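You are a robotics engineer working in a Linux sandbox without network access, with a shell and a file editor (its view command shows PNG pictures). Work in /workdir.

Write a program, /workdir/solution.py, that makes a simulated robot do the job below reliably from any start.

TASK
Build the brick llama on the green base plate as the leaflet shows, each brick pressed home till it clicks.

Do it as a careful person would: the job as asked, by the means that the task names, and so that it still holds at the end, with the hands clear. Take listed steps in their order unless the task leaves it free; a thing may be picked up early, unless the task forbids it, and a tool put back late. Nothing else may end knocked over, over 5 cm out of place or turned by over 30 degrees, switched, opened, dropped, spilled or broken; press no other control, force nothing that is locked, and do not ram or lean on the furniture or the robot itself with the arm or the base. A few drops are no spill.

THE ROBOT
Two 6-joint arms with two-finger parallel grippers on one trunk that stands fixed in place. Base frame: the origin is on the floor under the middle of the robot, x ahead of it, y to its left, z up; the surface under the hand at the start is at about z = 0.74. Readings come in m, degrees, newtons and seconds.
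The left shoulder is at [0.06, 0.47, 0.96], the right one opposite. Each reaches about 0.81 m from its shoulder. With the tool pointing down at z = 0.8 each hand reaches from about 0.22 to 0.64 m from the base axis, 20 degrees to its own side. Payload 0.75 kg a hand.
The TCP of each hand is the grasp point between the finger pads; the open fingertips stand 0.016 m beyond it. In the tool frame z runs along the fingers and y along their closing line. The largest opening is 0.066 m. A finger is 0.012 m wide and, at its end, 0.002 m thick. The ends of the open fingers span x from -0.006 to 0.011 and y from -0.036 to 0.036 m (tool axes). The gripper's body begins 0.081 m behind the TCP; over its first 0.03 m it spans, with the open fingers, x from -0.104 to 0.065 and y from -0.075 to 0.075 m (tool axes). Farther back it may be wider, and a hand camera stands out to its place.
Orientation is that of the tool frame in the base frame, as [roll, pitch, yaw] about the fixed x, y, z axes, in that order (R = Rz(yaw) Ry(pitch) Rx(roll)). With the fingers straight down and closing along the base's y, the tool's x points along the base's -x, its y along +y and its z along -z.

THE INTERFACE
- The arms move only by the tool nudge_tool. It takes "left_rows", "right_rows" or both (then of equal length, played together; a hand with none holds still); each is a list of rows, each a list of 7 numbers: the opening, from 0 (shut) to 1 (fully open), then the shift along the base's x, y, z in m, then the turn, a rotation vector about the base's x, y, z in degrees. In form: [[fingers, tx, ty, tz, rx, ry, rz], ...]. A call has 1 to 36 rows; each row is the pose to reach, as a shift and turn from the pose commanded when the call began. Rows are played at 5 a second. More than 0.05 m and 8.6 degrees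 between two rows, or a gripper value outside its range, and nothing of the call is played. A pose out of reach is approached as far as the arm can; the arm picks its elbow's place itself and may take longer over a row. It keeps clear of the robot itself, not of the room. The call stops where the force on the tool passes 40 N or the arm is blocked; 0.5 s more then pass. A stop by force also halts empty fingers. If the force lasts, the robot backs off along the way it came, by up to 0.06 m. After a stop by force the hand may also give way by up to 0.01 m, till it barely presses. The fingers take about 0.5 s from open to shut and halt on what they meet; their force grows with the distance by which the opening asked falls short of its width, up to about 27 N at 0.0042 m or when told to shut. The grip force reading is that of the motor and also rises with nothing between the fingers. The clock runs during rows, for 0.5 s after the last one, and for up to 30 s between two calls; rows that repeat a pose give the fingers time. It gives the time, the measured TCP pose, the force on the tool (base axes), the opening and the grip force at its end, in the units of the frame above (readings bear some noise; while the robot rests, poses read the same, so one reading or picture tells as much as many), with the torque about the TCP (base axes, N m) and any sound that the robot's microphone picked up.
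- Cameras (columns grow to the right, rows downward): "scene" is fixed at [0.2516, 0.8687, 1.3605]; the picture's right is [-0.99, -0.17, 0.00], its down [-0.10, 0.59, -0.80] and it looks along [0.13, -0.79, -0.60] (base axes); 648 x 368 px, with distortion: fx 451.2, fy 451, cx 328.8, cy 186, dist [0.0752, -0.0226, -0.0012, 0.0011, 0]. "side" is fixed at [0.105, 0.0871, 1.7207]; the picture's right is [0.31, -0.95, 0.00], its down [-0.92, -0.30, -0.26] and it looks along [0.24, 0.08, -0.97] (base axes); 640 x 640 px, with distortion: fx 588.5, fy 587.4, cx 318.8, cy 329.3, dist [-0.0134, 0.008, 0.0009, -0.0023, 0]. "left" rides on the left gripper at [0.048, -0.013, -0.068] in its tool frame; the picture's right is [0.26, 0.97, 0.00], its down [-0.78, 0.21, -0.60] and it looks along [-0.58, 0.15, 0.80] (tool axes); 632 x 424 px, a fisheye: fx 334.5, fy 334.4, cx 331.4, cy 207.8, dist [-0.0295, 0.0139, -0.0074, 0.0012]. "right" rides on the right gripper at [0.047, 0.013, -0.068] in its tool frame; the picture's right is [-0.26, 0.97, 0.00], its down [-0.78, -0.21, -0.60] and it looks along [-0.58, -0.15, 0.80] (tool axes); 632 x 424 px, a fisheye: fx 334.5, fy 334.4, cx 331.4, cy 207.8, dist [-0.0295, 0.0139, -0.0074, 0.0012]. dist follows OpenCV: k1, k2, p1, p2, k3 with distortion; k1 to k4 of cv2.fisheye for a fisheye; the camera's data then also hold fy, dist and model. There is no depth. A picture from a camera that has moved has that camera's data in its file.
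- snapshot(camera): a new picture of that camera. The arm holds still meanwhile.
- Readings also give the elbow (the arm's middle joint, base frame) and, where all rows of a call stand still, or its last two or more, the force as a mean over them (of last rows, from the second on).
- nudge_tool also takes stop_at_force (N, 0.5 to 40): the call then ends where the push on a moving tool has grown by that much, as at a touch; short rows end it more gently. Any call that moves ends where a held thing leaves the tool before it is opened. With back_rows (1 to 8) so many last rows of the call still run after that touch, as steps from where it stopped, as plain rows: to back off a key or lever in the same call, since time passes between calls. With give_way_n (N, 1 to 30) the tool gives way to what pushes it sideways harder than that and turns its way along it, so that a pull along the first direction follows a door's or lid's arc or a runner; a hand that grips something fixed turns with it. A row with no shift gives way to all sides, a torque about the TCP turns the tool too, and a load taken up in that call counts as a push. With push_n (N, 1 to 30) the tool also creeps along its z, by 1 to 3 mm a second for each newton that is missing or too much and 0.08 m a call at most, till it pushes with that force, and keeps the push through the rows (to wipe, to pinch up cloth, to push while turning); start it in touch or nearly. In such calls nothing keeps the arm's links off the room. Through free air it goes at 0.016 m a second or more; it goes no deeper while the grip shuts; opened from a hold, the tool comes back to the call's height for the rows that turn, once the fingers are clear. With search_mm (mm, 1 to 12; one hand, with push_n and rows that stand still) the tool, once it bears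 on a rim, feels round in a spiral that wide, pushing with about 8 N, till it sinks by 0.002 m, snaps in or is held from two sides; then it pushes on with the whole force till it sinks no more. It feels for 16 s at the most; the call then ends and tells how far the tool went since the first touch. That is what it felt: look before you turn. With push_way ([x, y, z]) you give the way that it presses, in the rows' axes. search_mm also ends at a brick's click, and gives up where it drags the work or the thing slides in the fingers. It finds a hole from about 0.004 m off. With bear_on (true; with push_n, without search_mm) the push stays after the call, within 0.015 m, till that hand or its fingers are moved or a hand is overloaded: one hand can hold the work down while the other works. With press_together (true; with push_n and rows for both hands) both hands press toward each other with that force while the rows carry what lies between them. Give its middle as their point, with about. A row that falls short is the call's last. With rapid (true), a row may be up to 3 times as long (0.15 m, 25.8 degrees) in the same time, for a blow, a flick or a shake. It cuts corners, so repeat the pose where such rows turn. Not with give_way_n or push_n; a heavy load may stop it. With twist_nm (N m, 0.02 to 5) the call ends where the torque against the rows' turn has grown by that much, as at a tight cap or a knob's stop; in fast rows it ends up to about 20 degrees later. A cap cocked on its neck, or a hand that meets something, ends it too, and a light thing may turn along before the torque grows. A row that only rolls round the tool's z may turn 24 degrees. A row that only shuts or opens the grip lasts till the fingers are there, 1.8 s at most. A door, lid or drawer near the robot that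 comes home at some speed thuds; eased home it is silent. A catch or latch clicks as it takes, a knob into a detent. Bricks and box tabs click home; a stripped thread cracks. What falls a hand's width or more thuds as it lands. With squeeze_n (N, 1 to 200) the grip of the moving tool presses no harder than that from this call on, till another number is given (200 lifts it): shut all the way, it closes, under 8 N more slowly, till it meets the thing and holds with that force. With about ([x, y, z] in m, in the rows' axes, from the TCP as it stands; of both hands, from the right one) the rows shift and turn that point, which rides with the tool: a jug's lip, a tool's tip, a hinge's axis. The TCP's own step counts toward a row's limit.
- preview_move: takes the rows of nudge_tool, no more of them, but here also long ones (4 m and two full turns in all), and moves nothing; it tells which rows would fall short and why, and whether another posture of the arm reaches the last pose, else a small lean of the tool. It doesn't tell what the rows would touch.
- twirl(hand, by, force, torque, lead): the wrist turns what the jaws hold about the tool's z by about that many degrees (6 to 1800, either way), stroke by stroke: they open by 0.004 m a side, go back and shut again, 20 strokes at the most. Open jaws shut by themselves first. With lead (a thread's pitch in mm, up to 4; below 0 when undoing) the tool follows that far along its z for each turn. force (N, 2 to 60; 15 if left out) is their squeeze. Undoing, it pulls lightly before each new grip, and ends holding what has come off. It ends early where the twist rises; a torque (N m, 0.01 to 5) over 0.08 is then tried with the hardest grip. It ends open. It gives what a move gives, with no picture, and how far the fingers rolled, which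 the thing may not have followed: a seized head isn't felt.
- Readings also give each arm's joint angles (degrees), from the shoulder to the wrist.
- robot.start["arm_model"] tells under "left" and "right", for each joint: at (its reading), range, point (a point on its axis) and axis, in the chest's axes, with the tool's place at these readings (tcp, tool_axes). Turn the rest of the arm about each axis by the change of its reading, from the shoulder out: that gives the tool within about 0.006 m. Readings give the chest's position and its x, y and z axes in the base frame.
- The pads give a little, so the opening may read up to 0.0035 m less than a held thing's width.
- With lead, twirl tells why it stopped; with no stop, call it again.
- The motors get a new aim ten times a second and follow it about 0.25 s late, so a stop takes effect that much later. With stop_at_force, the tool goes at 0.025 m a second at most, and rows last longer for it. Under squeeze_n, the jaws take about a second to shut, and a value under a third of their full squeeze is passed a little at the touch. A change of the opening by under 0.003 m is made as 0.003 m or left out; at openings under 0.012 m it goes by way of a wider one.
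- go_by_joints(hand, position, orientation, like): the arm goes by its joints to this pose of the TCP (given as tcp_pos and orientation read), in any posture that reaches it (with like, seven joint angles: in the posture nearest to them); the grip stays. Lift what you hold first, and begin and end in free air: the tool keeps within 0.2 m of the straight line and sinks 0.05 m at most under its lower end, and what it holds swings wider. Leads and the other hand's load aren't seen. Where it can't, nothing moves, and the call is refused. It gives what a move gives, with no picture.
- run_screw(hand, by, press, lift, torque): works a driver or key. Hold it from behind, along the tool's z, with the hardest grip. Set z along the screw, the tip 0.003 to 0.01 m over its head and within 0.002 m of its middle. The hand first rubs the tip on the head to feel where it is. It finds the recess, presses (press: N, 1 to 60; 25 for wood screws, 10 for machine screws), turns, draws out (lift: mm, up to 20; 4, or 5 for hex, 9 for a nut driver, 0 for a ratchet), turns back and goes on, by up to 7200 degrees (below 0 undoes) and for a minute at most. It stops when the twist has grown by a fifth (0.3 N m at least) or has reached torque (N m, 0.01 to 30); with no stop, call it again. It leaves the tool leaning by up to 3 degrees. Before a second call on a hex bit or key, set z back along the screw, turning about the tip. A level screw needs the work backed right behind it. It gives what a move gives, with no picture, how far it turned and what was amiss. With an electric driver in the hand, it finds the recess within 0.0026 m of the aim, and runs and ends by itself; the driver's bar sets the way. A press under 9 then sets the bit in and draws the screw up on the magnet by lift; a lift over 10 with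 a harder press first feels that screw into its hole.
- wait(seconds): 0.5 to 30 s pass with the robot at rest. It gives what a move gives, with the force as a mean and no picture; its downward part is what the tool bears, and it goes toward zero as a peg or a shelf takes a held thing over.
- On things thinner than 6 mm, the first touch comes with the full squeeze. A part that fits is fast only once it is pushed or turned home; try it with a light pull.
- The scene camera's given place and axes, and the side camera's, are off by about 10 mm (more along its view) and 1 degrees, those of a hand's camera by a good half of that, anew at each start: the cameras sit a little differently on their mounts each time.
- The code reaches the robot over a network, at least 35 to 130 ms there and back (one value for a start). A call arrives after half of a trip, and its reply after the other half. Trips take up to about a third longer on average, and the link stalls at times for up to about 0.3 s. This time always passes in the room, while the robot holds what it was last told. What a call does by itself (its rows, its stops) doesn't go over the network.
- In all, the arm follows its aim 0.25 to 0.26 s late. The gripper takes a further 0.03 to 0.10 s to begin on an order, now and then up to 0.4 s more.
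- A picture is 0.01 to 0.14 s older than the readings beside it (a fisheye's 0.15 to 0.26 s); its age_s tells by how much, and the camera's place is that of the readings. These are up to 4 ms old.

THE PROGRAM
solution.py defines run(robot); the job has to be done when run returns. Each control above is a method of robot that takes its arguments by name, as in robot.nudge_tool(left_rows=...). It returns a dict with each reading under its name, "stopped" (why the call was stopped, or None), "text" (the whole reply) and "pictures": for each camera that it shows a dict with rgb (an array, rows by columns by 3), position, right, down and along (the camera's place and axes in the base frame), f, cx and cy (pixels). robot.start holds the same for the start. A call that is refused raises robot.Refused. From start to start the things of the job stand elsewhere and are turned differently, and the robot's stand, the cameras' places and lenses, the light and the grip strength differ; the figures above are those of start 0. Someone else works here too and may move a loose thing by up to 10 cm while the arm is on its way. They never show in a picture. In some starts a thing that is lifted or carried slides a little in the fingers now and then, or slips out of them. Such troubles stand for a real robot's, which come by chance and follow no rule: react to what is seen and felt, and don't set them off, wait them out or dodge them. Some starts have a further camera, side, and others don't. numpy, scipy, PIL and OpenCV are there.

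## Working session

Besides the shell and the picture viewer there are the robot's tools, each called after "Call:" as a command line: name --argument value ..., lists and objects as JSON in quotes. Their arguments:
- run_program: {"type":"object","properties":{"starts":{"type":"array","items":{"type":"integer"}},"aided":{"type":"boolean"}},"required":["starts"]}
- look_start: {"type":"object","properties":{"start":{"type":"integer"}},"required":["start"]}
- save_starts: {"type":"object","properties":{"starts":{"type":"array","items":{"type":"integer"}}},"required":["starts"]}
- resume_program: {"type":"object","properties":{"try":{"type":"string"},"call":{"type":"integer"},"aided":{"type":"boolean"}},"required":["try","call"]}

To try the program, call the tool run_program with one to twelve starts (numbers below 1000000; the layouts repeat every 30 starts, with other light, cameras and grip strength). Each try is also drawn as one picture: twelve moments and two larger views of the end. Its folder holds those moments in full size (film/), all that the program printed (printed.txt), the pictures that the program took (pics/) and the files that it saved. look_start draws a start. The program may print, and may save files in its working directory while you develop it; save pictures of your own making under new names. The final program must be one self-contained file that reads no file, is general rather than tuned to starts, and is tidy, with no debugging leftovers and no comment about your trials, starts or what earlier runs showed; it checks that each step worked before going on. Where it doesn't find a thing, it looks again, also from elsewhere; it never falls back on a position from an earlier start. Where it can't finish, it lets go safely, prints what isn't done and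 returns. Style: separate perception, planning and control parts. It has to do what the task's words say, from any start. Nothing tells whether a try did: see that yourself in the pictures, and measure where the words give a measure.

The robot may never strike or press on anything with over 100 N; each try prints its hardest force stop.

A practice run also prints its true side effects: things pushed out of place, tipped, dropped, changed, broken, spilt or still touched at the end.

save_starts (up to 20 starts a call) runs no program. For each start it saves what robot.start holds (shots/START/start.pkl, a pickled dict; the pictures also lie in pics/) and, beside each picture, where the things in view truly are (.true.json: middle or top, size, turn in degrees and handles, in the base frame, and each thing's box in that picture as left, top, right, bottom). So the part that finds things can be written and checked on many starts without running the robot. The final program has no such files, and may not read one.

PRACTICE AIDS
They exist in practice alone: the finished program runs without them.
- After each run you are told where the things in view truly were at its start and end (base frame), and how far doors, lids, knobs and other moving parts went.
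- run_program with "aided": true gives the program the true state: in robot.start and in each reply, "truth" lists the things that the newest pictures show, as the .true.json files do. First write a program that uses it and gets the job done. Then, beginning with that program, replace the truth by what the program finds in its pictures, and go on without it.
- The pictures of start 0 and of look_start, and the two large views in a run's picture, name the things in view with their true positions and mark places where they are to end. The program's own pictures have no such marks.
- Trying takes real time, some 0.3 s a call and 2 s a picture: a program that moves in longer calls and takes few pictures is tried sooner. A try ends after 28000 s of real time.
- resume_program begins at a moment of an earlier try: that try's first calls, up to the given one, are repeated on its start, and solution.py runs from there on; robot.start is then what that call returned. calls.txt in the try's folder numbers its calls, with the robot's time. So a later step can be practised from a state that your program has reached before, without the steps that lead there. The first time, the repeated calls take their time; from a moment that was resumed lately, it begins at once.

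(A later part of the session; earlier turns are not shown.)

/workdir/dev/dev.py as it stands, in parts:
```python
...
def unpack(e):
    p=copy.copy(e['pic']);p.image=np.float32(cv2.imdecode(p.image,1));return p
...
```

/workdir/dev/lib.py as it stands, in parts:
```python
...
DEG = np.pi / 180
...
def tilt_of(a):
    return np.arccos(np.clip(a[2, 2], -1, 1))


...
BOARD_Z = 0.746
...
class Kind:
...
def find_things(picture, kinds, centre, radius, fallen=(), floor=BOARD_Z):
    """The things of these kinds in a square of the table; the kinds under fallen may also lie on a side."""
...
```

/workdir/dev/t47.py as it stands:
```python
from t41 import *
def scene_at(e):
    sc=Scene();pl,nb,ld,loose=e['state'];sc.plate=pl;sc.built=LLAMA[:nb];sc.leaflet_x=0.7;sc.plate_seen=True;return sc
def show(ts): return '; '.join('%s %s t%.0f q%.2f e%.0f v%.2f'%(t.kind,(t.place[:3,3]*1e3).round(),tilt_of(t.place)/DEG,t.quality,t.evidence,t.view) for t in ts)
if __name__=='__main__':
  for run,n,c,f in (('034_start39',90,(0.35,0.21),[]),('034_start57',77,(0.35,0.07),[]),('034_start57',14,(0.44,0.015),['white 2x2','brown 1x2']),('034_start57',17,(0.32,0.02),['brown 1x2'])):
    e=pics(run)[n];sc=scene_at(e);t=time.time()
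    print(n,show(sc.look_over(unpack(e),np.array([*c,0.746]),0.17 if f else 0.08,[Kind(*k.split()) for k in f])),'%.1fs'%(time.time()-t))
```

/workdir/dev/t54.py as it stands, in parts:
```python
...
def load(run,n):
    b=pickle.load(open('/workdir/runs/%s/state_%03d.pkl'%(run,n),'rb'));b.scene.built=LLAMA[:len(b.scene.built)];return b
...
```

```bash
cd /workdir && cat src/b_kit.py
```

```text
# =============================================================================
# The kit: shapes of the bricks, the leaflet's llama and the robot's hand
# =============================================================================

PITCH = 16 * MM
BRICK_HEIGHT = 19.2 * MM
PLATE_HEIGHT = 6.4 * MM
STUD_HEIGHT = 4.0 * MM
STUD_RADIUS = 4.63 * MM
HOLE_RADIUS = 2.89 * MM
WALL = 3.0 * MM
TUBE_RADII = 4.6 * MM, 6.5 * MM
SLOPE_LIP = 7.3 * MM
TABLE_Z = 0.740
BOARD_Z = 0.746

# Sorts of edge: a plain one, a stud's hole, rim and foot, and a round wall's limb, which shows only in silhouette.
EDGE, HOLE, RIM, FOOT, LIMB = range(5)


@dataclass(eq=False)
class Outline:
    """Points on the edges of a thing, and the convex solids that may hide them."""

    points: np.ndarray
    tangents: np.ndarray
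    outward: np.ndarray
    kinds: np.ndarray
    owners: np.ndarray
    solids: list = field(default_factory=list)

    @classmethod
    def of(cls, points, tangents, outward, kind):
        spread = [np.broadcast_to(v, points.shape) for v in (tangents, outward)]
        return cls(points, *spread, np.full(len(points), kind), np.zeros(len(points), int))

    @classmethod
    def line(cls, a, b, kind=EDGE, outward=(0, 0, 0), spacing=2.5 * MM):
        count = max(1, int(norm(b - a) / spacing))
        share = (np.arange(count)[:, None] + 0.5) / count
        return cls.of(a + share * (b - a), unit(b - a), outward, kind)

    @classmethod
    def ring(cls, centre, radius, count, kind):
        angle = np.arange(count) * 2 * np.pi / count
        out = np.c_[np.cos(angle), np.sin(angle), 0 * angle]
        return cls.of(centre + radius * out, np.cross(UP, out), out, kind)

    @classmethod
    def joined(cls, pieces):
        columns = zip(*[(p.points, p.tangents, p.outward, p.kinds, p.owners + i) for i, p in enumerate(pieces)])
        return cls(*map(np.concatenate, columns), [s for p in pieces for s in p.solids])

    def moved(self, by):
        turn = by[:3, :3].T
        return Outline(apply(by, self.points), self.tangents @ turn, self.outward @ turn, self.kinds,
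                       self.owners, [s @ inv(by) for s in self.solids])

    def only(self, which):
        return Outline(self.points[which], self.tangents[which], self.outward[which], self.kinds[which],
                       self.owners[which], self.solids)


class Shape:
    """A brick with its origin under its middle and x along its length; a slope falls toward +x."""

    def __init__(self, length, width, form="box"):
        self.form = form
        self.height = PLATE_HEIGHT if form == "plate" else BRICK_HEIGHT
        self.half = np.array([length, width]) * PITCH / 2 - (0.45 if form == "round" else 0.27) * MM
        self.turns = 1 if form == "slope" else 4 if length == width else 2
        cells = grid(np.arange(length) - (length - 1) / 2, np.arange(width) - (width - 1) / 2) * PITCH
        cells = cells[cells[:, 0] < 0] if form == "slope" else cells
        self.studs = np.c_[cells, np.full(len(cells), self.height)]
        self.corners, pieces = self.cylinder() if form == "round" else self.prism()
        for stud in self.studs:
            top = stud + STUD_HEIGHT * UP
            pieces += [Outline.ring(top, HOLE_RADIUS, 10, HOLE), Outline.ring(top, STUD_RADIUS, 12, RIM),
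                       Outline.ring(stud, STUD_RADIUS, 12, FOOT)]
        pieces += [] if form == "plate" else self.underside(length, width)
        self.planes = hull_planes(self.corners)
        self.solid = np.r_[self.corners, self.studs + STUD_HEIGHT * UP]
        self.outline = Outline.joined(pieces)
        self.outline.owners[:] = 0
        self.outline.solids = [self.planes]
        self.sketch = self.outline.only(slice(None, None, 2))
        self.middle = self.height / 2 * UP
        self.box = grid(*np.c_[-self.half, self.half], [0, self.height + STUD_HEIGHT])
        inner = grid(*[np.linspace(3 * MM - h, h - 3 * MM, int(h / (3 * MM))) for h in self.half],
                     np.linspace(3 * MM, self.height - 2 * MM, 3))
        self.filling = inner[outside(inner, self.planes) < -1.5 * MM]

    def cylinder(self):
        rings = [Outline.ring(z * UP, self.half[0], 36, EDGE) for z in (0, self.height)]
        limbs = [Outline.line(low, high, LIMB, unit(low)) for low, high in zip(*(ring.points for ring in rings))]
        return np.concatenate([ring.points[::2] for ring in rings]), rings + limbs

    def prism(self):
        (a, b), h = self.half, self.height
        front = [(a, SLOPE_LIP), (0, h)] if self.form == "slope" else [(a, h)]
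        profile = [(-a, 0), (a, 0), *front, (-a, h)]
        corners = np.array([[x, y, z] for y in (-b, b) for x, z in profile])
        n = len(profile)
        pairs = [pair for i in range(n) for pair in ((i, (i + 1) % n), (n + i, n + (i + 1) % n), (i, n + i))]
        return corners, [Outline.line(corners[i], corners[j]) for i, j in pairs]

    def underside(self, length, width):
        """The inner edge of the wall, and the tubes between the studs' places."""
        corners = np.c_[(self.half - WALL) * [[1, 1], [-1, 1], [-1, -1], [1, -1]], np.zeros(4)]
        wall = [Outline.line(a, b) for a, b in zip(corners, np.roll(corners, 1, 0))] * (self.form != "round")
        tubes = grid(np.arange(1, length) - length / 2, np.arange(1, width) - width / 2, [0]) * PITCH
        return wall + [Outline.ring(tube, radius, 14, kind) for tube in tubes
                       for radius, kind in zip(TUBE_RADII, (HOLE, RIM))]

    def alike(self):
        """The turns after which the brick looks the same."""
        return [flat_pose(0, 0, 0, 2 * np.pi * k / self.turns) for k in range(self.turns)]

    def turned_like(self, place, other):
        """Of the poses that look like place, the one that is turned most like the other."""
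        return max((place @ turn for turn in self.alike()), key=lambda p: (p[:3, :3] * other[:3, :3]).sum())

    def resting(self, turn):
        """The pose of the brick, so turned, with its middle over the origin and its lowest point at z = 0."""
        lowest = (self.solid @ turn[2]).min()
        return pose(np.r_[-turn[:2] @ self.middle, -lowest], turn)

    def settled(self, place):
        """Where on the board the brick comes to lie when it is let go at that place."""
        ups = [(rest @ turn)[2, :3] @ place[:3, :3].T for rest in (np.eye(4), *self.fallen()) for turn in self.alike()]
        up = max(ups, key=lambda up: up[2])
        turn = rot(unit(np.cross(up, UP)) * np.arccos(min(up[2], 1))) @ place[:3, :3]
        return shifted(self.resting(turn), np.r_[apply(place, self.middle)[:2], BOARD_Z])

    def fallen(self):
        """The ways in which the brick can lie on a side or on its studs."""
        turns = [(90, 0, 0), (180, 0, 0)] + [(0, -90, 0)] * (self.turns < 4)
        turns += [(-90, 0, 0), (0, 143, 0)] * (self.form == "slope")
        return [self.resting(rot(np.array(turn) * DEG)) for turn in turns]


SHAPES = {"2x2": Shape(2, 2), "2x3": Shape(3, 2), "2x6": Shape(6, 2), "1x2": Shape(2, 1),
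          "slope": Shape(2, 2, "slope"), "round": Shape(2, 2, "round"), "plate": Shape(10, 4, "plate")}


@dataclass(frozen=True)
class Kind:
    colour: str
    form: str

    @property
    def shape(self):
        return SHAPES[self.form]

    def __str__(self):
        return f"{self.colour} {self.form}"


@dataclass(frozen=True)
class Step:
    """A brick of the llama: its middle in studs from the plate's tail end, its layer and its turn.

    It is held that many studs along its length from its middle, over what bears it, and goes onto so many studs.
    On the overhanging neck, the push is slanted by some degrees toward the tail so that it levers nothing off.
    """

    kind: Kind
    middle: float
    layer: int
    degrees: int = 0
    held_at: float = 0
    studs: int = 4
    slant: int = 0

    @property
    def place(self):
        return flat_pose((self.middle - 5) * PITCH, 0, PLATE_HEIGHT + self.layer * BRICK_HEIGHT, self.degrees * DEG)


PLATE = Kind("green", "plate")
LLAMA = [
    Step(Kind("brown", "2x2"), 6, 0), Step(Kind("brown", "2x2"), 2, 0),
    Step(Kind("white", "2x2"), 2, 1), Step(Kind("white", "2x2"), 6, 1),
    Step(Kind("white", "2x6"), 4, 2, studs=8),
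    Step(Kind("red", "2x2"), 4, 3), Step(Kind("white", "slope"), 2, 3, 180, held_at=-0.3),
    Step(Kind("white", "2x3"), 6.5, 3, held_at=-0.5), Step(Kind("yellow", "round"), 4, 4),
    Step(Kind("pink", "2x2"), 7, 4, slant=6), Step(Kind("white", "2x2"), 7, 5, slant=8),
    Step(Kind("beige", "2x3"), 7.5, 6, held_at=-0.5, slant=8), Step(Kind("brown", "1x2"), 6.5, 7, 90, studs=2),
    Step(Kind("white", "slope"), 8, 7, held_at=-0.3, slant=14),
]
KINDS = list(dict.fromkeys(step.kind for step in LLAMA))


def model_parts(steps):
    """The plate and the bricks of these steps, as shapes with their poses on the plate."""
    return [(PLATE.shape, np.eye(4))] + [(step.kind.shape, step.place) for step in steps]


def model_outline(steps):
    return Outline.joined([shape.outline.moved(place) for shape, place in model_parts(steps)])


# A finger in the tool frame, in mm, with y counted outward from its gripping face.
FINGER_EDGES = [((8.4, 0.4, 16), (-0.3, 0.3, 16), (0, -1, 0)),
                ((-0.3, 0.3, 16), (-13.6, 4.0, -20), (-1, -1, 0)),
                ((9.5, 2.5, 16), (16.5, 18.5, -20), (1, 1, 1))]
FINGER_SECTIONS = [(16, (-0.5, 9.5), (0, 2.5)), (-20, (-14, 17), (2.5, 18.5)), (-72, (-35, 34), (0, 43))]
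FULL_GAP = 66 * MM
FINGERTIP = np.array([4.0, 0.0, 16.0]) * MM
# The rest of the hand as boxes, in mm: finger rail, brackets, camera and wrist.
HAND_BOXES = [((-40, 40), (-76, 76), (-130, -76)), ((-104, 65), (-32, 32), (-140, -81)),
              ((32, 66), (-28, 28), (-81, -58)), ((-40, 40), (-40, 40), (-240, -140))]


def at_finger(points_mm, gap, sign):
    return (np.asarray(points_mm, float) * MM + [0, gap / 2, 0]) * [1, sign, 1]


def finger_outline(gap):
    lines = [Outline.line(*at_finger([a, b], gap, sign), HOLE, np.multiply(out, [1, sign, 1]), 2 * MM)
             for sign in (-1, 1) for a, b, out in FINGER_EDGES]
    return Outline.joined(lines)


def finger_solids(gap):
    sections = [grid(xs, ys, [z]) for z, xs, ys in FINGER_SECTIONS]
    return [hull_planes(at_finger(np.r_[a, b], gap, sign))
            for sign in (-1, 1) for a, b in zip(sections, sections[1:])]


def box_skin(ranges, spacing):
    """Points on the surface of a box that is given by its ranges along x, y and z."""
    points = grid(*[np.linspace(low, high, int((high - low) / spacing) + 2) for low, high in ranges])
    return points[(np.isclose(points, points.min(0)) | np.isclose(points, points.max(0))).any(1)]


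@lru_cache
def hand_points(gap):
    """Points on the hand in the tool frame, each with the room that it is to keep around it."""
    heights, xs, ys = (np.array(column)[::-1] for column in zip(*FINGER_SECTIONS))
    finger = np.concatenate([grid(*[np.linspace(*[np.interp(z, heights, span[:, end]) for end in (0, 1)], count)
                                    for span, count in ((xs, 3), (ys, 2))], [z])
                             for z in (16, 12, 8, 4, 0, -6, -12, -20, -32, -45, -58, -72)])
    fingers = np.concatenate([at_finger(finger, gap, sign) for sign in (-1, 1)])
    body = np.concatenate([box_skin(box, 24) for box in HAND_BOXES]) * MM
    points = np.r_[fingers, body]
    return points, np.interp(-points[:, 2], [0, 60 * MM], [0, 6 * MM])
```

```bash
cd /workdir && cat src/g_plan.py
```

```text
# =============================================================================
# Planning
# =============================================================================

LEAFLET_SLOPE = 60 * DEG
TRUNK_X = 0.165
TIP_HEIGHT = 8.5 * MM
WIDEST_GRASP = 50 * MM
PICK_HOVER = 60 * MM
PLACE_HOVER = 40 * MM
ON_SEAT = 7 * MM
PICK_SLACK = 1 * MM
PRESS_SLACK = 10 * MM
LEANS = np.array([0, 8, -8, 16, -16, 24, -24, 30, -30, 35, -35, 40, -40, 44, 48]) * DEG


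class Room:
    """What the hand has to keep off: the trunk, the table, the leaflet, bricks and what stands beside the board."""

    def __init__(self, scene, without=(), built=None, model=True, spare=0.0):
        self.scene = scene
        parts = [(thing.kind.shape, thing.place, 0) for thing in scene.loose if thing not in without]
        parts += [(shape, place, spare) for shape, place in scene.model(built) if model]
        self.frames = np.array([inv(place @ pose(shape.box.mean(0))) for shape, place, _ in parts]).reshape(-1, 4, 4)
        self.halves = np.array([np.ptp(shape.box, axis=0) / 2 + more for shape, _, more in parts]).reshape(-1, 1, 3)

    def distance(self, points):
        """How far points are from the nearest brick or the leaflet."""
        beyond = abs(apply(self.frames, points)) - self.halves
        bricks = (norm(np.maximum(beyond, 0)) + np.minimum(beyond.max(-1), 0)).min(0, initial=1)
        leaflet = (points - [self.scene.leaflet_x, 0, BOARD_Z]) @ [-np.sin(LEAFLET_SLOPE), 0, np.cos(LEAFLET_SLOPE)]
        return np.minimum(bricks, leaflet)

    def clearance(self, kinematics, tool, gap, load=None):
        """The room left around the hand, the forearm and the points of a load, given in the tool frame."""
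        local, margins = hand_points(round(gap, 3))
        forearm = np.linspace(kinematics.wrist(tool), kinematics.elbow(kinematics.angles(tool)), 10)
        points, margins = np.r_[apply(tool, local), forearm], np.r_[margins, np.full(10, 0.05)]
        ground = np.where(self.scene.on_board(points, -3 * MM), BOARD_Z, TABLE_Z)
        floor = np.where(margins > 5 * MM, self.scene.height_under(points), ground)
        room = (np.minimum(self.distance(points), points[:, 2] - floor) - margins).min()
        room = min(room, points[:-10, 0].min() - TRUNK_X)
        if load is not None:
            carried = apply(tool, load)
            room = min(room, self.distance(carried).min(), carried[:, 2].min() - BOARD_Z)
        return room

    def opening(self, kinematics, tools, width):
        """The widest of some finger gaps round a brick that keeps the hand clear at these poses, or None."""
        for side, needed in ((10, 6), (7, 4), (5, 2.5), (3.5, 1.5)):
            gap = min(width + 2 * side * MM, FULL_GAP)
            if all(self.clearance(kinematics, tool, gap) > needed * MM for tool in tools):
                return gap
        return None

    def route(self, kinematics, start, goal, gap, load=None):
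        """Joint angles from one tool pose to another, over the lowest of some heights that is clear."""
        def lifted(tool, z):
            high = raised(tool, max(z - tool[2, 3], 0))
            inward = unit((kinematics.shoulder - kinematics.wrist(high)) * [1, 1, 0])
            while kinematics.slack(high) < 0:
                high = shifted(high, 5 * MM * inward)
            return high

        needed = min(22 * MM, *(self.clearance(kinematics, end, gap, load) - 3 * MM for end in (start, goal)))
        best = -np.inf, None
        for z in (0, *np.arange(0.82, 1.04, 0.03)):
            over = [kinematics.angles(lifted(end, z)) for end in (start, goal)]
            legs = [kinematics.line(start, kinematics.tool(over[0])), kinematics.arc(*over),
                    kinematics.line(kinematics.tool(over[1]), goal)]
            rooms = [min(self.clearance(kinematics, kinematics.tool(a), gap, load) for a in leg) for leg in legs]
            room = min(rooms[0] - needed, rooms[1] - 22 * MM, rooms[2] - needed)
            if room > best[0] + 1 * MM:
                best = room, np.r_[legs[0], legs[0][-1:], legs[1], legs[1][-1:], legs[2]]
            if room > 0:
                break
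        return best[1]


@dataclass(eq=False)
class Grasp:
    """The tool's pose in a brick's frame while it holds the brick, and that at which its fingers close.

    The two differ in a grasp askew, where the pads turn the brick; the fingers then have to span more than its width.
    """

    tool: np.ndarray
    approach: np.ndarray
    width: float
    span: float
    lean: float

    def held(self, tool, place):
        """The pose in the tool frame of a brick that lay at a place, once the pads have centred it between them."""
        miss = difference(tool, place @ self.approach) * [1, 0, 1, 0, 1, 0]
        return pose(miss[:3], miss[3:]) @ inv(self.tool)


def grasp_at(point, heading, lean, width, skew=0.0, frame=np.eye(4)):
    """A grasp with the lower corner of the fingertips at the height of the point, and the pads centred over it."""
    tools = []
    for axes in (tool_axes(heading, lean), tool_axes(heading + skew, lean)):
        tip = point + 4.5 * MM * (abs(np.sin(lean)) * UP + axes[:, 2] * [1, 1, 0])
        tools.append(inv(frame) @ pose(tip - axes @ FINGERTIP, axes))
    return Grasp(*tools, width, width / np.cos(skew) + 16 * MM * abs(np.tan(skew)), lean)


@lru_cache
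def grasps_of(shape, held_at=0.0, widest=33 * MM):
    """The grasps of an upright brick, that many studs along its length from its middle."""
    point = np.array([held_at * PITCH, 0, TIP_HEIGHT])
    quarters = (0, 2) if held_at else range(4)
    ways = [(quarter * np.pi / 2, 2 * shape.half[1 - quarter % 2]) for quarter in quarters]
    return [grasp_at(point, heading, lean, width) for heading, width in ways for lean in LEANS if width < widest]


@lru_cache
def lifting_grasps(shape):
    """The grasps that are good for carrying an upright brick."""
    off_middle = min(round(shape.half[0] / PITCH - 1, 1), 1.5)
    places = [-0.3] if shape.form == "slope" else sorted({0, -off_middle, off_middle})
    return [grasp for held_at in places for grasp in grasps_of(shape, held_at, WIDEST_GRASP)]


@lru_cache
def fetching_grasps(shape):
    """Grasps askew or near an end, which only serve to fetch an upright brick from the limit of the reach."""
    leans = [*LEANS[abs(LEANS) > 20 * DEG], 52 * DEG]
    if shape.form == "round":
        return [grasp_at(TIP_HEIGHT * UP, heading, lean, 2 * shape.half[0])
                for heading, lean in grid(np.arange(24) * 15 * DEG, leans)]
    grasps = []
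    for quarter, skew, lean in grid(range(4), np.array([0, 15, -15, 30, -30, 42, -42]) * DEG, leans):
        along, across = np.roll(shape.half, int(quarter))
        spare = max(along - 9 * MM - 17 * MM * abs(np.tan(skew)), 0)
        point = rot((0, 0, quarter * np.pi / 2))[:, 0] * -spare * np.sign(lean) + TIP_HEIGHT * UP
        if shape.form == "slope":
            point = np.array([0, 0, 2.5]) * MM if quarter % 2 else np.array([-4.8, 0, 5]) * MM
        grasp = grasp_at(point, quarter * np.pi / 2, lean, 2 * across, skew)
        if abs(np.tan(skew)) < 0.75 * along / across and grasp.span < FULL_GAP - 7 * MM:
            grasps.append(grasp)
    return grasps


def fallen_grasps(brick, skews=(0,)):
    """The grasps of a fallen brick across its upright faces."""
    shape, axes, tilt = brick.kind.shape, brick.place[:3, :3], tilt_of(brick.place)
    lines = [axes[:, 0], axes[:, 1]] if tilt > 160 * DEG else [unit(np.cross(axes[:, 2], UP))]
    if tilt < 105 * DEG:
        lines.append(axes[:, 2])
    point = apply(brick.place, shape.box.mean(0) - [5 * MM * (shape.form == "slope"), 0, 0]) - 3 * MM * UP
    point[2] = max(point[2], BOARD_Z + 3 * MM)
    for line in lines:
        width = np.ptp(shape.solid @ axes.T @ line)
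        for sign, lean, skew in grid([1, -1], LEANS, skews) if width < WIDEST_GRASP else ():
            yield grasp_at(point, np.arctan2(sign * line[1], sign * line[0]) - np.pi / 2, lean, width, skew, brick.place)


def turnovers(brick):
    """Ways to roll a fallen brick toward upright, as (grasp, the brick's turn when it is let go).

    The hand swings about its closing line. The long brick, which it cannot span, is tipped sideways off its flank.
    """
    shape, axes = brick.kind.shape, brick.place[:3, :3]
    for grasp in fallen_grasps(brick):
        closing_line = (brick.place @ grasp.tool)[:3, 1]
        hand, margins = hand_points(round(grasp.width + 7 * MM, 3))
        if abs(closing_line @ axes[:, 2]) > 0.9 and 2 * shape.half[0] > WIDEST_GRASP:
            rolls = [unit(np.cross(axes[:, 2], UP)) * 49 * DEG]
        else:
            rolls = [closing_line * np.sign(grasp.lean) * roll * DEG for roll in (66, 78) if abs(grasp.lean) > 20 * DEG]
        for turn in (rot(roll) @ axes for roll in rolls):
            heights = apply(shape.resting(turn) @ grasp.tool, hand)[:, 2] - margins
            if tilt_of(turn) < tilt_of(axes) - 45 * DEG and heights.min() > 1.5 * MM:
                yield grasp, turn


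def shiftings(brick):
    """Ways to carry a fallen brick as it lies, in the form of turnovers."""
    return ((grasp, brick.place[:3, :3]) for grasp in fallen_grasps(brick, np.array([0, 15, -15, 28, -28]) * DEG))


def backed(tool, distance):
    return tool @ pose(-distance * UP)


def strain(kinematics, tools, least):
    """The cost of working near the end of the reach; infinite with less than the least slack."""
    slack = kinematics.slack(tools)
    return np.where(slack < least, np.inf, (np.maximum(least + 30 * MM - slack, 0) / (20 * MM)) ** 2)


def lean_cost(grasp, pressing):
    return (grasp.lean / ((14 if pressing else 32) * DEG)) ** 2


def lifting_cost(grasp):
    return lean_cost(grasp, False) + grasp.width / 0.05 + (grasp.span - grasp.width) / 0.01


def promising(costs, count=300):
    """Indices of finite costs from the least upward, skipping more and more of them."""
    order = np.argsort(costs, None)[:np.isfinite(costs).sum()]
    ranks = np.unique(np.geomspace(1, len(order), count).astype(int)) - 1 if len(order) else []
    return zip(*np.unravel_index(order[ranks], costs.shape))


@dataclass(eq=False)
class Move:
    """One hand takes a brick from a place to a goal: onto the llama as a step, or elsewhere on the board.

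    Without a loose brick, the hand carries the plate by the brick of the step.
    """

    side: str
    brick: Thing
    place: np.ndarray
    grasp: Grasp
    goal: np.ndarray
    step: Step = None
    cost: float = 0.0

    @property
    def approach(self):
        return self.place @ self.grasp.approach


class Planner:
    """Chooses what to do next from what is known of the scene."""

    def __init__(self, scene, arms):
        self.scene, self.arms = scene, arms
        self.site = None
        self.failures = []

    def wariness(self, side, tool):
        """A cost for doing again what has just failed."""
        return 3 * sum(side == other and near(tool, failed, 0.02, 0.3) for other, failed in self.failures)

    def can_pick(self, side, room, place, grasp):
        kinematics, tool = self.arms[side], place @ grasp.approach
        poses = [tool, backed(tool, 15 * MM), backed(tool, PICK_HOVER)]
        return (all(kinematics.reaches(p, PICK_SLACK) for p in (*poses, raised(tool, PLACE_HOVER)))
                and room.opening(kinematics, poses, grasp.span) is not None)

    def can_place(self, side, room, tool, width, slack=PICK_SLACK):
        kinematics, poses = self.arms[side], [tool, raised(tool, 12 * MM), raised(tool, PLACE_HOVER)]
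        return all(kinematics.reaches(p, slack) for p in poses) and room.opening(kinematics, poses, width) is not None

    def effort(self, side, tool, slack):
        kinematics = self.arms[side]
        return float(strain(kinematics, tool, slack)) + 0.4 * (kinematics.angles(tool)[5] / (120 * DEG)) ** 2

    def ways_to_press(self, step, plate, leeway=2.5):
        """The hands and grasps that could press the brick of a step home, as (cost, side, grasp)."""
        stand = copy.copy(self.scene)
        stand.plate = plate
        room = Room(stand, without=stand.loose, built=LLAMA[:LLAMA.index(step)])
        ways = []
        for side in self.arms:
            for grasp in grasps_of(step.kind.shape, step.held_at):
                tool = plate @ step.place @ grasp.tool
                if abs(grasp.lean) < 33 * DEG and self.can_place(side, room, tool, grasp.width, PRESS_SLACK):
                    cost = self.effort(side, tool, PRESS_SLACK) + lean_cost(grasp, True) + self.wariness(side, tool)
                    ways.append((cost, side, grasp))
        least = min((way[0] for way in ways), default=0)
        return [way for way in ways if way[0] < least + leeway]

    def ways_to_pick(self, brick, room, options, turns=None):
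        """Of options (cost, side, grasp), the moves that can pick the brick up, the cheapest first."""
        moves = []
        for cost, side, grasp in options:
            for turn in turns or brick.kind.shape.alike():
                tool = brick.place @ turn @ grasp.approach
                if self.arms[side].slack(tool) > PICK_SLACK:
                    total = cost + self.effort(side, tool, PICK_SLACK) + self.wariness(side, tool)
                    moves.append(Move(side, brick, brick.place @ turn, grasp, None, cost=total))
        moves.sort(key=lambda move: move.cost)
        return (move for move in moves if self.can_pick(move.side, room, move.place, move.grasp))

    def ways_to_lift(self, brick, room, sorts=(lifting_grasps, fetching_grasps)):
        """The moves that can lift an upright brick with the first of these sorts of grasp that allows any."""
        shape = brick.kind.shape
        for grasps in sorts:
            options = [(lifting_cost(grasp) + norm(apply(grasp.tool, FINGERTIP)[:2]) / 0.02, side, grasp)
                       for grasp in grasps(shape) for side in self.arms]
            moves = self.ways_to_pick(brick, room, options, shape.alike()[:1])
            for first in moves:
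                return chain([first], moves)
        return []

    def spots(self, shape, room, reserved):
        """Poses on the board with free room around a brick, and the cost of each."""
        points = grid(np.arange(0.26, 0.58, 0.015), np.arange(-0.3, 0.45, 0.015), [BOARD_Z])
        poses = flat_poses(np.concatenate([np.c_[points, np.full(len(points), yaw)] for yaw in np.arange(12) * np.pi / 6]))
        poses = poses[self.scene.on_board(apply(poses, shape.box), 12 * MM).all(1)]
        edge = apply(poses, box_skin([*np.c_[-shape.half, shape.half], (5 * MM, 5 * MM)], 17 * MM)[::2])
        free = room.distance(edge.reshape(-1, 3)).reshape(len(poses), -1).min(1)
        if reserved is not None:
            free = np.minimum(free, (abs(apply(inv(reserved), edge)[..., :2]) - PLATE.shape.half).max(-1).min(1))
        return poses[free > 16 * MM], np.maximum(45 * MM - free[free > 16 * MM], 0) / (15 * MM)

    def stage(self, brick, step, lifts):
        """A move that lays a brick on a free spot from which, in its turn, one hand can press it home."""
        room, later_room = Room(self.scene, [brick]), self.room_at(step, [brick], 12 * MM)
        poses, costs = self.spots(brick.kind.shape, room, None if step is LLAMA[0] else self.site)
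        presses = self.ways_to_press(step, later_room.scene.plate, leeway=2.5)
        if not (lifts and presses and len(poses)):
            return None
        costs += norm(poses[:, :3, 3] - brick.middle) / 0.3
        costs += np.min([cost + strain(self.arms[side], poses @ turn @ grasp.tool, PICK_SLACK + 8 * MM)
                         for cost, side, grasp in presses for turn in brick.kind.shape.alike()], 0)
        totals = np.array([costs + lift.cost + strain(self.arms[lift.side], poses @ lift.grasp.tool, PICK_SLACK + 3 * MM)
                           for lift in lifts])
        for k, n in promising(totals):
            lift, goal = lifts[k], poses[n]
            if (self.can_place(lift.side, room, goal @ lift.grasp.tool, lift.grasp.width)
                    and any(self.ways_to_pick(Thing(brick.kind, goal), later_room, presses))):
                return replace(lift, goal=goal)
        return None

    def free_goals(self, side, grasp, shape, rest, origin, room):
        """Free poses on the board, in the attitude rest, at which a hand can let a brick go; the nearest first."""
        poses, costs = self.spots(shape, room, self.site)
        poses = poses @ rest
        costs += norm(poses[:, :3, 3] - origin) / 0.1 + strain(self.arms[side], poses @ grasp.tool, PICK_SLACK + 3 * MM)
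        return (poses[n] for n in promising(costs, 100)
                if self.can_place(side, room, poses[n] @ grasp.tool, grasp.width))

    def ways_to_handle(self, brick, room, ways, slack=PICK_SLACK):
        """Of ways (grasp, turn) with a fallen brick, those that a hand can take, as (side, grasp, turn)."""
        options = [(self.effort(side, brick.place @ grasp.approach, slack) + lifting_cost(grasp) + 8 * tilt_of(turn)
                    + self.wariness(side, brick.place @ grasp.approach), side, grasp, turn)
                   for grasp, turn in ways for side in self.arms]
        return ((side, grasp, turn) for cost, side, grasp, turn in sorted(options, key=lambda option: option[0])
                if cost < np.inf and self.can_pick(side, room, brick.place, grasp))

    def can_take(self, brick, room):
        return any(self.ways_to_lift(brick, room) if brick.upright else self.ways_to_handle(brick, room, shiftings(brick)))

    def lies_handy(self, brick, room):
        """Whether a brick could be lifted or, if it is not upright, turned over with reach to spare."""
        if brick.upright:
            return any(self.ways_to_lift(brick, room))
        return any(self.ways_to_handle(brick, room, turnovers(brick), 20 * MM))

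    def turn_over(self, brick):
        """A move that rolls a fallen brick toward upright or, failing that, lays it where this can be done."""
        shape, room = brick.kind.shape, Room(self.scene, [brick])
        for ways in (turnovers, shiftings):
            for side, grasp, turn in islice(self.ways_to_handle(brick, room, ways(brick)), 10):
                for goal in self.free_goals(side, grasp, shape, shape.resting(turn), brick.middle, room):
                    if self.lies_handy(Thing(brick.kind, shape.settled(goal)), room):
                        return Move(side, brick, brick.place, grasp, goal)
        return None

    def room_at(self, step, without, spare):
        """The room as it will be when a step's turn has come, with so much to spare round the llama."""
        later = copy.copy(self.scene)
        later.built = LLAMA[:LLAMA.index(step)]
        later.plate = self.site if self.site is not None and later.built else later.plate
        return Room(later, without, spare=spare)

    def awkwardness(self, plates):
        """For a stack of plate poses, the cost of the hardest step that is left."""
        return np.max([np.min([lean_cost(grasp, True) + strain(arm, plates @ raised(step.place, 0.02) @ grasp.tool, PRESS_SLACK)
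                               for arm in self.arms.values() for grasp in grasps_of(step.kind.shape, step.held_at)
                               if abs(grasp.lean) < 20 * DEG], 0) for step in self.scene.to_do], 0)

    def in_the_way(self, plates, brick):
        points = apply(brick.place, brick.kind.shape.filling) - plates[:, None, :3, 3]
        return (abs(points @ plates[:, :3, :2]) - PLATE.shape.half).max(-1).min(-1) < 16 * MM

    def sites(self):
        """Poses to which the plate could be carried, first those where building is easy and few bricks lie."""
        yaws = np.arange(24) * np.pi / 12
        plates = flat_poses(grid(np.arange(0.28, 0.52, 0.015), np.arange(-0.2, 0.4, 0.015), [BOARD_Z], yaws))
        plates = plates[self.scene.on_board(apply(plates, PLATE.shape.box), 10 * MM).all(1)]
        centre = np.mean([brick.middle for brick in self.scene.loose], 0)
        costs = 3 * self.awkwardness(plates) + sum(self.in_the_way(plates, brick) for brick in self.scene.loose)
        costs += norm(plates[:, :3, 3] - centre) / 0.15
        for site in (plates[n] for n in promising(costs)):
            if self.carry_plate(site) and all(self.can_take(b, Room(self.scene, [b])) for b in self.blockers(site)):
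                yield site

    def blockers(self, site):
        return [brick for brick in self.scene.loose if self.in_the_way(site[None], brick)[0]]

    def make_way(self, brick):
        """A move that carries the llama away from a brick from which it keeps the hands."""
        scene = self.scene
        if not scene.built or self.can_take(brick, Room(scene, [brick])) or scene.lies_on_model(brick):
            return None
        later = copy.copy(scene)
        for later.plate in islice(self.sites(), 150):
            if not self.blockers(later.plate) and self.can_take(brick, Room(later, [brick], spare=12 * MM)):
                return self.carry_plate(later.plate)
        return None

    def carry_plate(self, site):
        """A move that takes the plate by one of its top bricks to the site, once that is clear."""
        built, room = self.scene.built or LLAMA[:1], Room(self.scene, self.blockers(site), model=False)
        tops = [s for s in built if not any(o.layer > s.layer and abs(o.middle - s.middle) < 2 for o in built)]
        for step in sorted(tops, key=lambda s: abs(s.middle - 5)):
            around = Room(self.scene, built=[other for other in built if other is not step])
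            place = self.scene.plate @ step.place
            options = [(lean_cost(grasp, False) + self.effort(side, place @ grasp.tool, PICK_SLACK), side, grasp)
                       for side in self.arms for grasp in grasps_of(step.kind.shape, step.held_at)]
            for cost, side, grasp in sorted(options, key=lambda option: option[0]):
                if (cost < np.inf and self.can_place(side, room, site @ step.place @ grasp.tool, grasp.width)
                        and self.can_pick(side, around, place, grasp)):
                    return Move(side, None, place, grasp, site @ step.place, step)
        return None

    def assignment(self):
        """A loose brick for each step that is left, as far as there are any; the best known and nearest first."""
        counts, chosen = Counter(step.kind for step in self.scene.to_do), {}
        for kind, count in counts.items():
            bricks = sorted((t for t in self.scene.loose if t.kind == kind), key=lambda t: -t.evidence * t.view)[:count]
            bricks.sort(key=lambda t: min(norm(t.middle - arm.shoulder) for arm in self.arms.values()))
            chosen.update(zip((step for step in self.scene.to_do if step.kind == kind), bricks))
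        return {step: chosen[step] for step in self.scene.to_do if step in chosen}

    def put_aside(self, step, bricks, unblock=True):
        """A move that stages the brick of a step or, first, a brick that is in the hand's way there."""
        brick = bricks[step]
        lifts = self.ways_to_lift(brick, Room(self.scene, [brick]))
        move = self.stage(brick, step, list(islice(lifts, 12)))
        if move or not unblock:
            return move
        for lift in islice(self.ways_to_lift(brick, Room(self.scene, bricks.values())), 6):
            for other in bricks:
                alone = Room(self.scene, [t for t in self.scene.loose if t is not bricks[other]])
                if other is not step and not self.can_pick(lift.side, alone, lift.place, lift.grasp):
                    move = self.put_aside(other, bricks, unblock=False)
                    if move:
                        return move
        return None

    def build_step(self, step, bricks):
        presses = self.ways_to_press(step, self.scene.plate)
        for brick in sorted((b for b in bricks.values() if b.kind == step.kind), key=lambda b: b is not bricks[step]):
            for move in self.ways_to_pick(brick, Room(self.scene, [brick]), presses):
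                return replace(move, step=step, goal=self.scene.plate @ step.place)
        return self.put_aside(step, bricks)

    def press_in_place(self, step):
        """A move that presses a brick home where it has dropped onto its seat."""
        scene, seat = self.scene, self.scene.plate @ step.place
        for brick in (brick for brick in scene.loose if brick.kind == step.kind):
            place = step.kind.shape.turned_like(brick.place, seat)
            if near(place, seat, ON_SEAT, 10 * DEG):
                presses = self.ways_to_press(step, scene.plate)
                for move in self.ways_to_pick(brick, Room(scene, [brick]), presses, [inv(brick.place) @ place]):
                    return replace(move, step=step, goal=seat)
        return None

    def face_plate(self):
        """Turns the llama's nose to the handier end of the bare plate."""
        plates = self.scene.plate @ np.array(PLATE.shape.alike())
        first = [min((way[0] for way in self.ways_to_press(LLAMA[0], plate)), default=50) for plate in plates]
        self.scene.plate = plates[np.argmin(3 * np.minimum(self.awkwardness(plates), 2) + first)]

    def moves(self):
        """The moves that are called for, the most urgent first; None stands for one that cannot be made."""
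        scene, bricks = self.scene, self.assignment()
        yield self.press_in_place(scene.to_do[0])
        yield from (self.turn_over(brick) for brick in bricks.values() if not brick.upright)
        yield from (self.put_aside(step, bricks) for step in bricks if scene.lies_on_model(bricks[step]))
        if not scene.built:
            self.face_plate()
        if self.awkwardness(scene.plate[None])[0] < (2 if len(scene.built) < 2 else 4):
            self.site = None
        elif self.site is None or not self.carry_plate(self.site):
            self.site = next(self.sites(), None)
        for step in list(bricks)[1:]:
            used = [bricks[earlier] for earlier in bricks if LLAMA.index(earlier) <= LLAMA.index(step)]
            if not any(self.ways_to_lift(bricks[step], self.room_at(step, used, 6 * MM), [lifting_grasps])):
                yield self.put_aside(step, bricks)
        if self.site is not None and scene.built:
            blockers = self.blockers(self.site)
            in_the_way = [step for step in bricks if bricks[step] in blockers]
            yield from (self.put_aside(step, bricks) for step in in_the_way)
            if not in_the_way:
                yield self.carry_plate(self.site)
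        if scene.to_do[0] in bricks:
            yield self.build_step(scene.to_do[0], bricks)
            yield self.make_way(bricks[scene.to_do[0]])

    def next_move(self):
        return next(filter(None, self.moves()), None)
```

```bash
cd /workdir && cat dev/t49.py; cat > dev/t61.py <<'E'
from dev import *
L=pickle.load(open('runs/040_start81/log.pkl','rb'));P={e['n']:e for e in L if e['kind']=='pic'}
k=Kind('white','2x6')
so=lib.stands_out
def so2(p,t):
    r=so(p,t)
    if t.evidence>10: print('   cand',(t.middle*1e3).round(),'tilt %.0f q%.2f e%.0f'%(tilt_of(t.place)/DEG,t.quality,t.evidence),'stands',r)
    return r
lib.stands_out=so2
for n in (30,31,32,56,57,65):
    p=unpack(P[n]);print(n)
    for t in find_things(p,[k],np.array([0.35,0.22,BOARD_Z]),0.12,[k]):
        print('  found',(t.middle*1e3).round(),'tilt %.0f q%.2f e%.0f v%.2f'%(tilt_of(t.place)/DEG,t.quality,t.evidence,t.view))
E
python3 dev/t61.py
```

```text
from t47 import *
import re
for run in sys.argv[1:]:
    P=pics(run);b=pickle.load(open('/workdir/runs/%s/state_032.pkl'%run,'rb'))
    looks=re.findall(r'look #(\d+) \[ *(\S+?) +(\S+?) *\]',open('/workdir/runs/%s/notes.txt'%run).read())
    for n,x,y in looks:
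        e=P[int(n)];sc=scene_at(e);sc.leaflet_x=b.scene.leaflet_x;sc.board=b.scene.board;t=time.time()
        F=[Kind('white','2x2'),Kind('brown','1x2'),Kind('white','slope'),Kind('brown','2x2'),Kind('pink','2x2'),Kind('yellow','round')]
        Scene.to_do=property(lambda s:LLAMA)
        f=sc.look_over(unpack(e),np.array([float(x),float(y),746])/1e3,0.17,F)
        known=[T for m in range(int(n),int(n)+6) if m in P for k,T in P[m]['state'][3]]
        bad=[x for x in f if not x.upright or not any(norm(T[:3,3]-x.place[:3,3])<0.02 for T in known)]
        print(run[-2:],n,'L%d'%len(sc.built),'%.0fs'%(time.time()-t),show(bad),[bool(sc.lies_on_model(x)) for x in bad] or '',flush=True)
30
   cand [357. 245. 761.] tilt 179 q0.76 e109 stands False
   cand [367. 259. 759.] tilt 177 q0.39 e19 stands False
   cand [357. 245. 761.] tilt 179 q0.75 e108 stands False
  found [356. 245. 758.] tilt 12 q0.38 e22 v0.36
  found [245. 215. 752.] tilt 14 q0.39 e16 v0.09
31
   cand [357. 244. 761.] tilt 179 q0.75 e170 stands False
   cand [350. 223. 786.] tilt 90 q0.62 e100 stands False
   cand [357. 244. 761.] tilt 179 q0.75 e170 stands False
   cand [349. 221. 796.] tilt 90 q0.59 e93 stands False
   cand [357. 244. 760.] tilt 179 q0.75 e169 stands False
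  found [357. 244. 757.] tilt 10 q0.38 e31 v0.65
32
   cand [357. 245. 761.] tilt 179 q0.74 e165 stands False
   cand [337. 228. 797.] tilt 89 q0.62 e111 stands False
   cand [354. 246. 757.] tilt 88 q0.49 e32 stands False
   cand [357. 245. 761.] tilt 179 q0.74 e165 stands False
   cand [355. 251. 758.] tilt 96 q0.41 e36 stands False
  found [360. 245. 752.] tilt 20 q0.42 e47 v0.65
  found [276.  59. 759.] tilt 13 q0.49 e6 v0.00
56
   cand [357. 246. 760.] tilt 180 q0.81 e151 stands True
   cand [357. 246. 760.] tilt 180 q0.81 e152 stands True
  found [357. 246. 760.] tilt 180 q0.81 e152 v0.80
57
   cand [357. 244. 761.] tilt 178 q0.80 e182 stands False
   cand [357. 244. 761.] tilt 178 q0.80 e182 stands False
   cand [350. 223. 798.] tilt 91 q0.77 e137 stands True
  found [350. 223. 798.] tilt 91 q0.77 e137 v0.93
65
   cand [357. 245. 761.] tilt 179 q0.75 e169 stands False
   cand [353. 244. 758.] tilt 87 q0.50 e42 stands False
   cand [357. 245. 761.] tilt 179 q0.75 e169 stands False
   cand [353. 244. 758.] tilt 87 q0.50 e42 stands False
   cand [357. 245. 761.] tilt 179 q0.75 e169 stands False
   cand [351. 245. 756.] tilt 96 q0.42 e33 stands False
   cand [337. 228. 795.] tilt 90 q0.37 e26 stands False
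  found [360. 245. 751.] tilt 20 q0.43 e47 v0.64
  found [276.  59. 759.] tilt 14 q0.45 e5 v0.00
```

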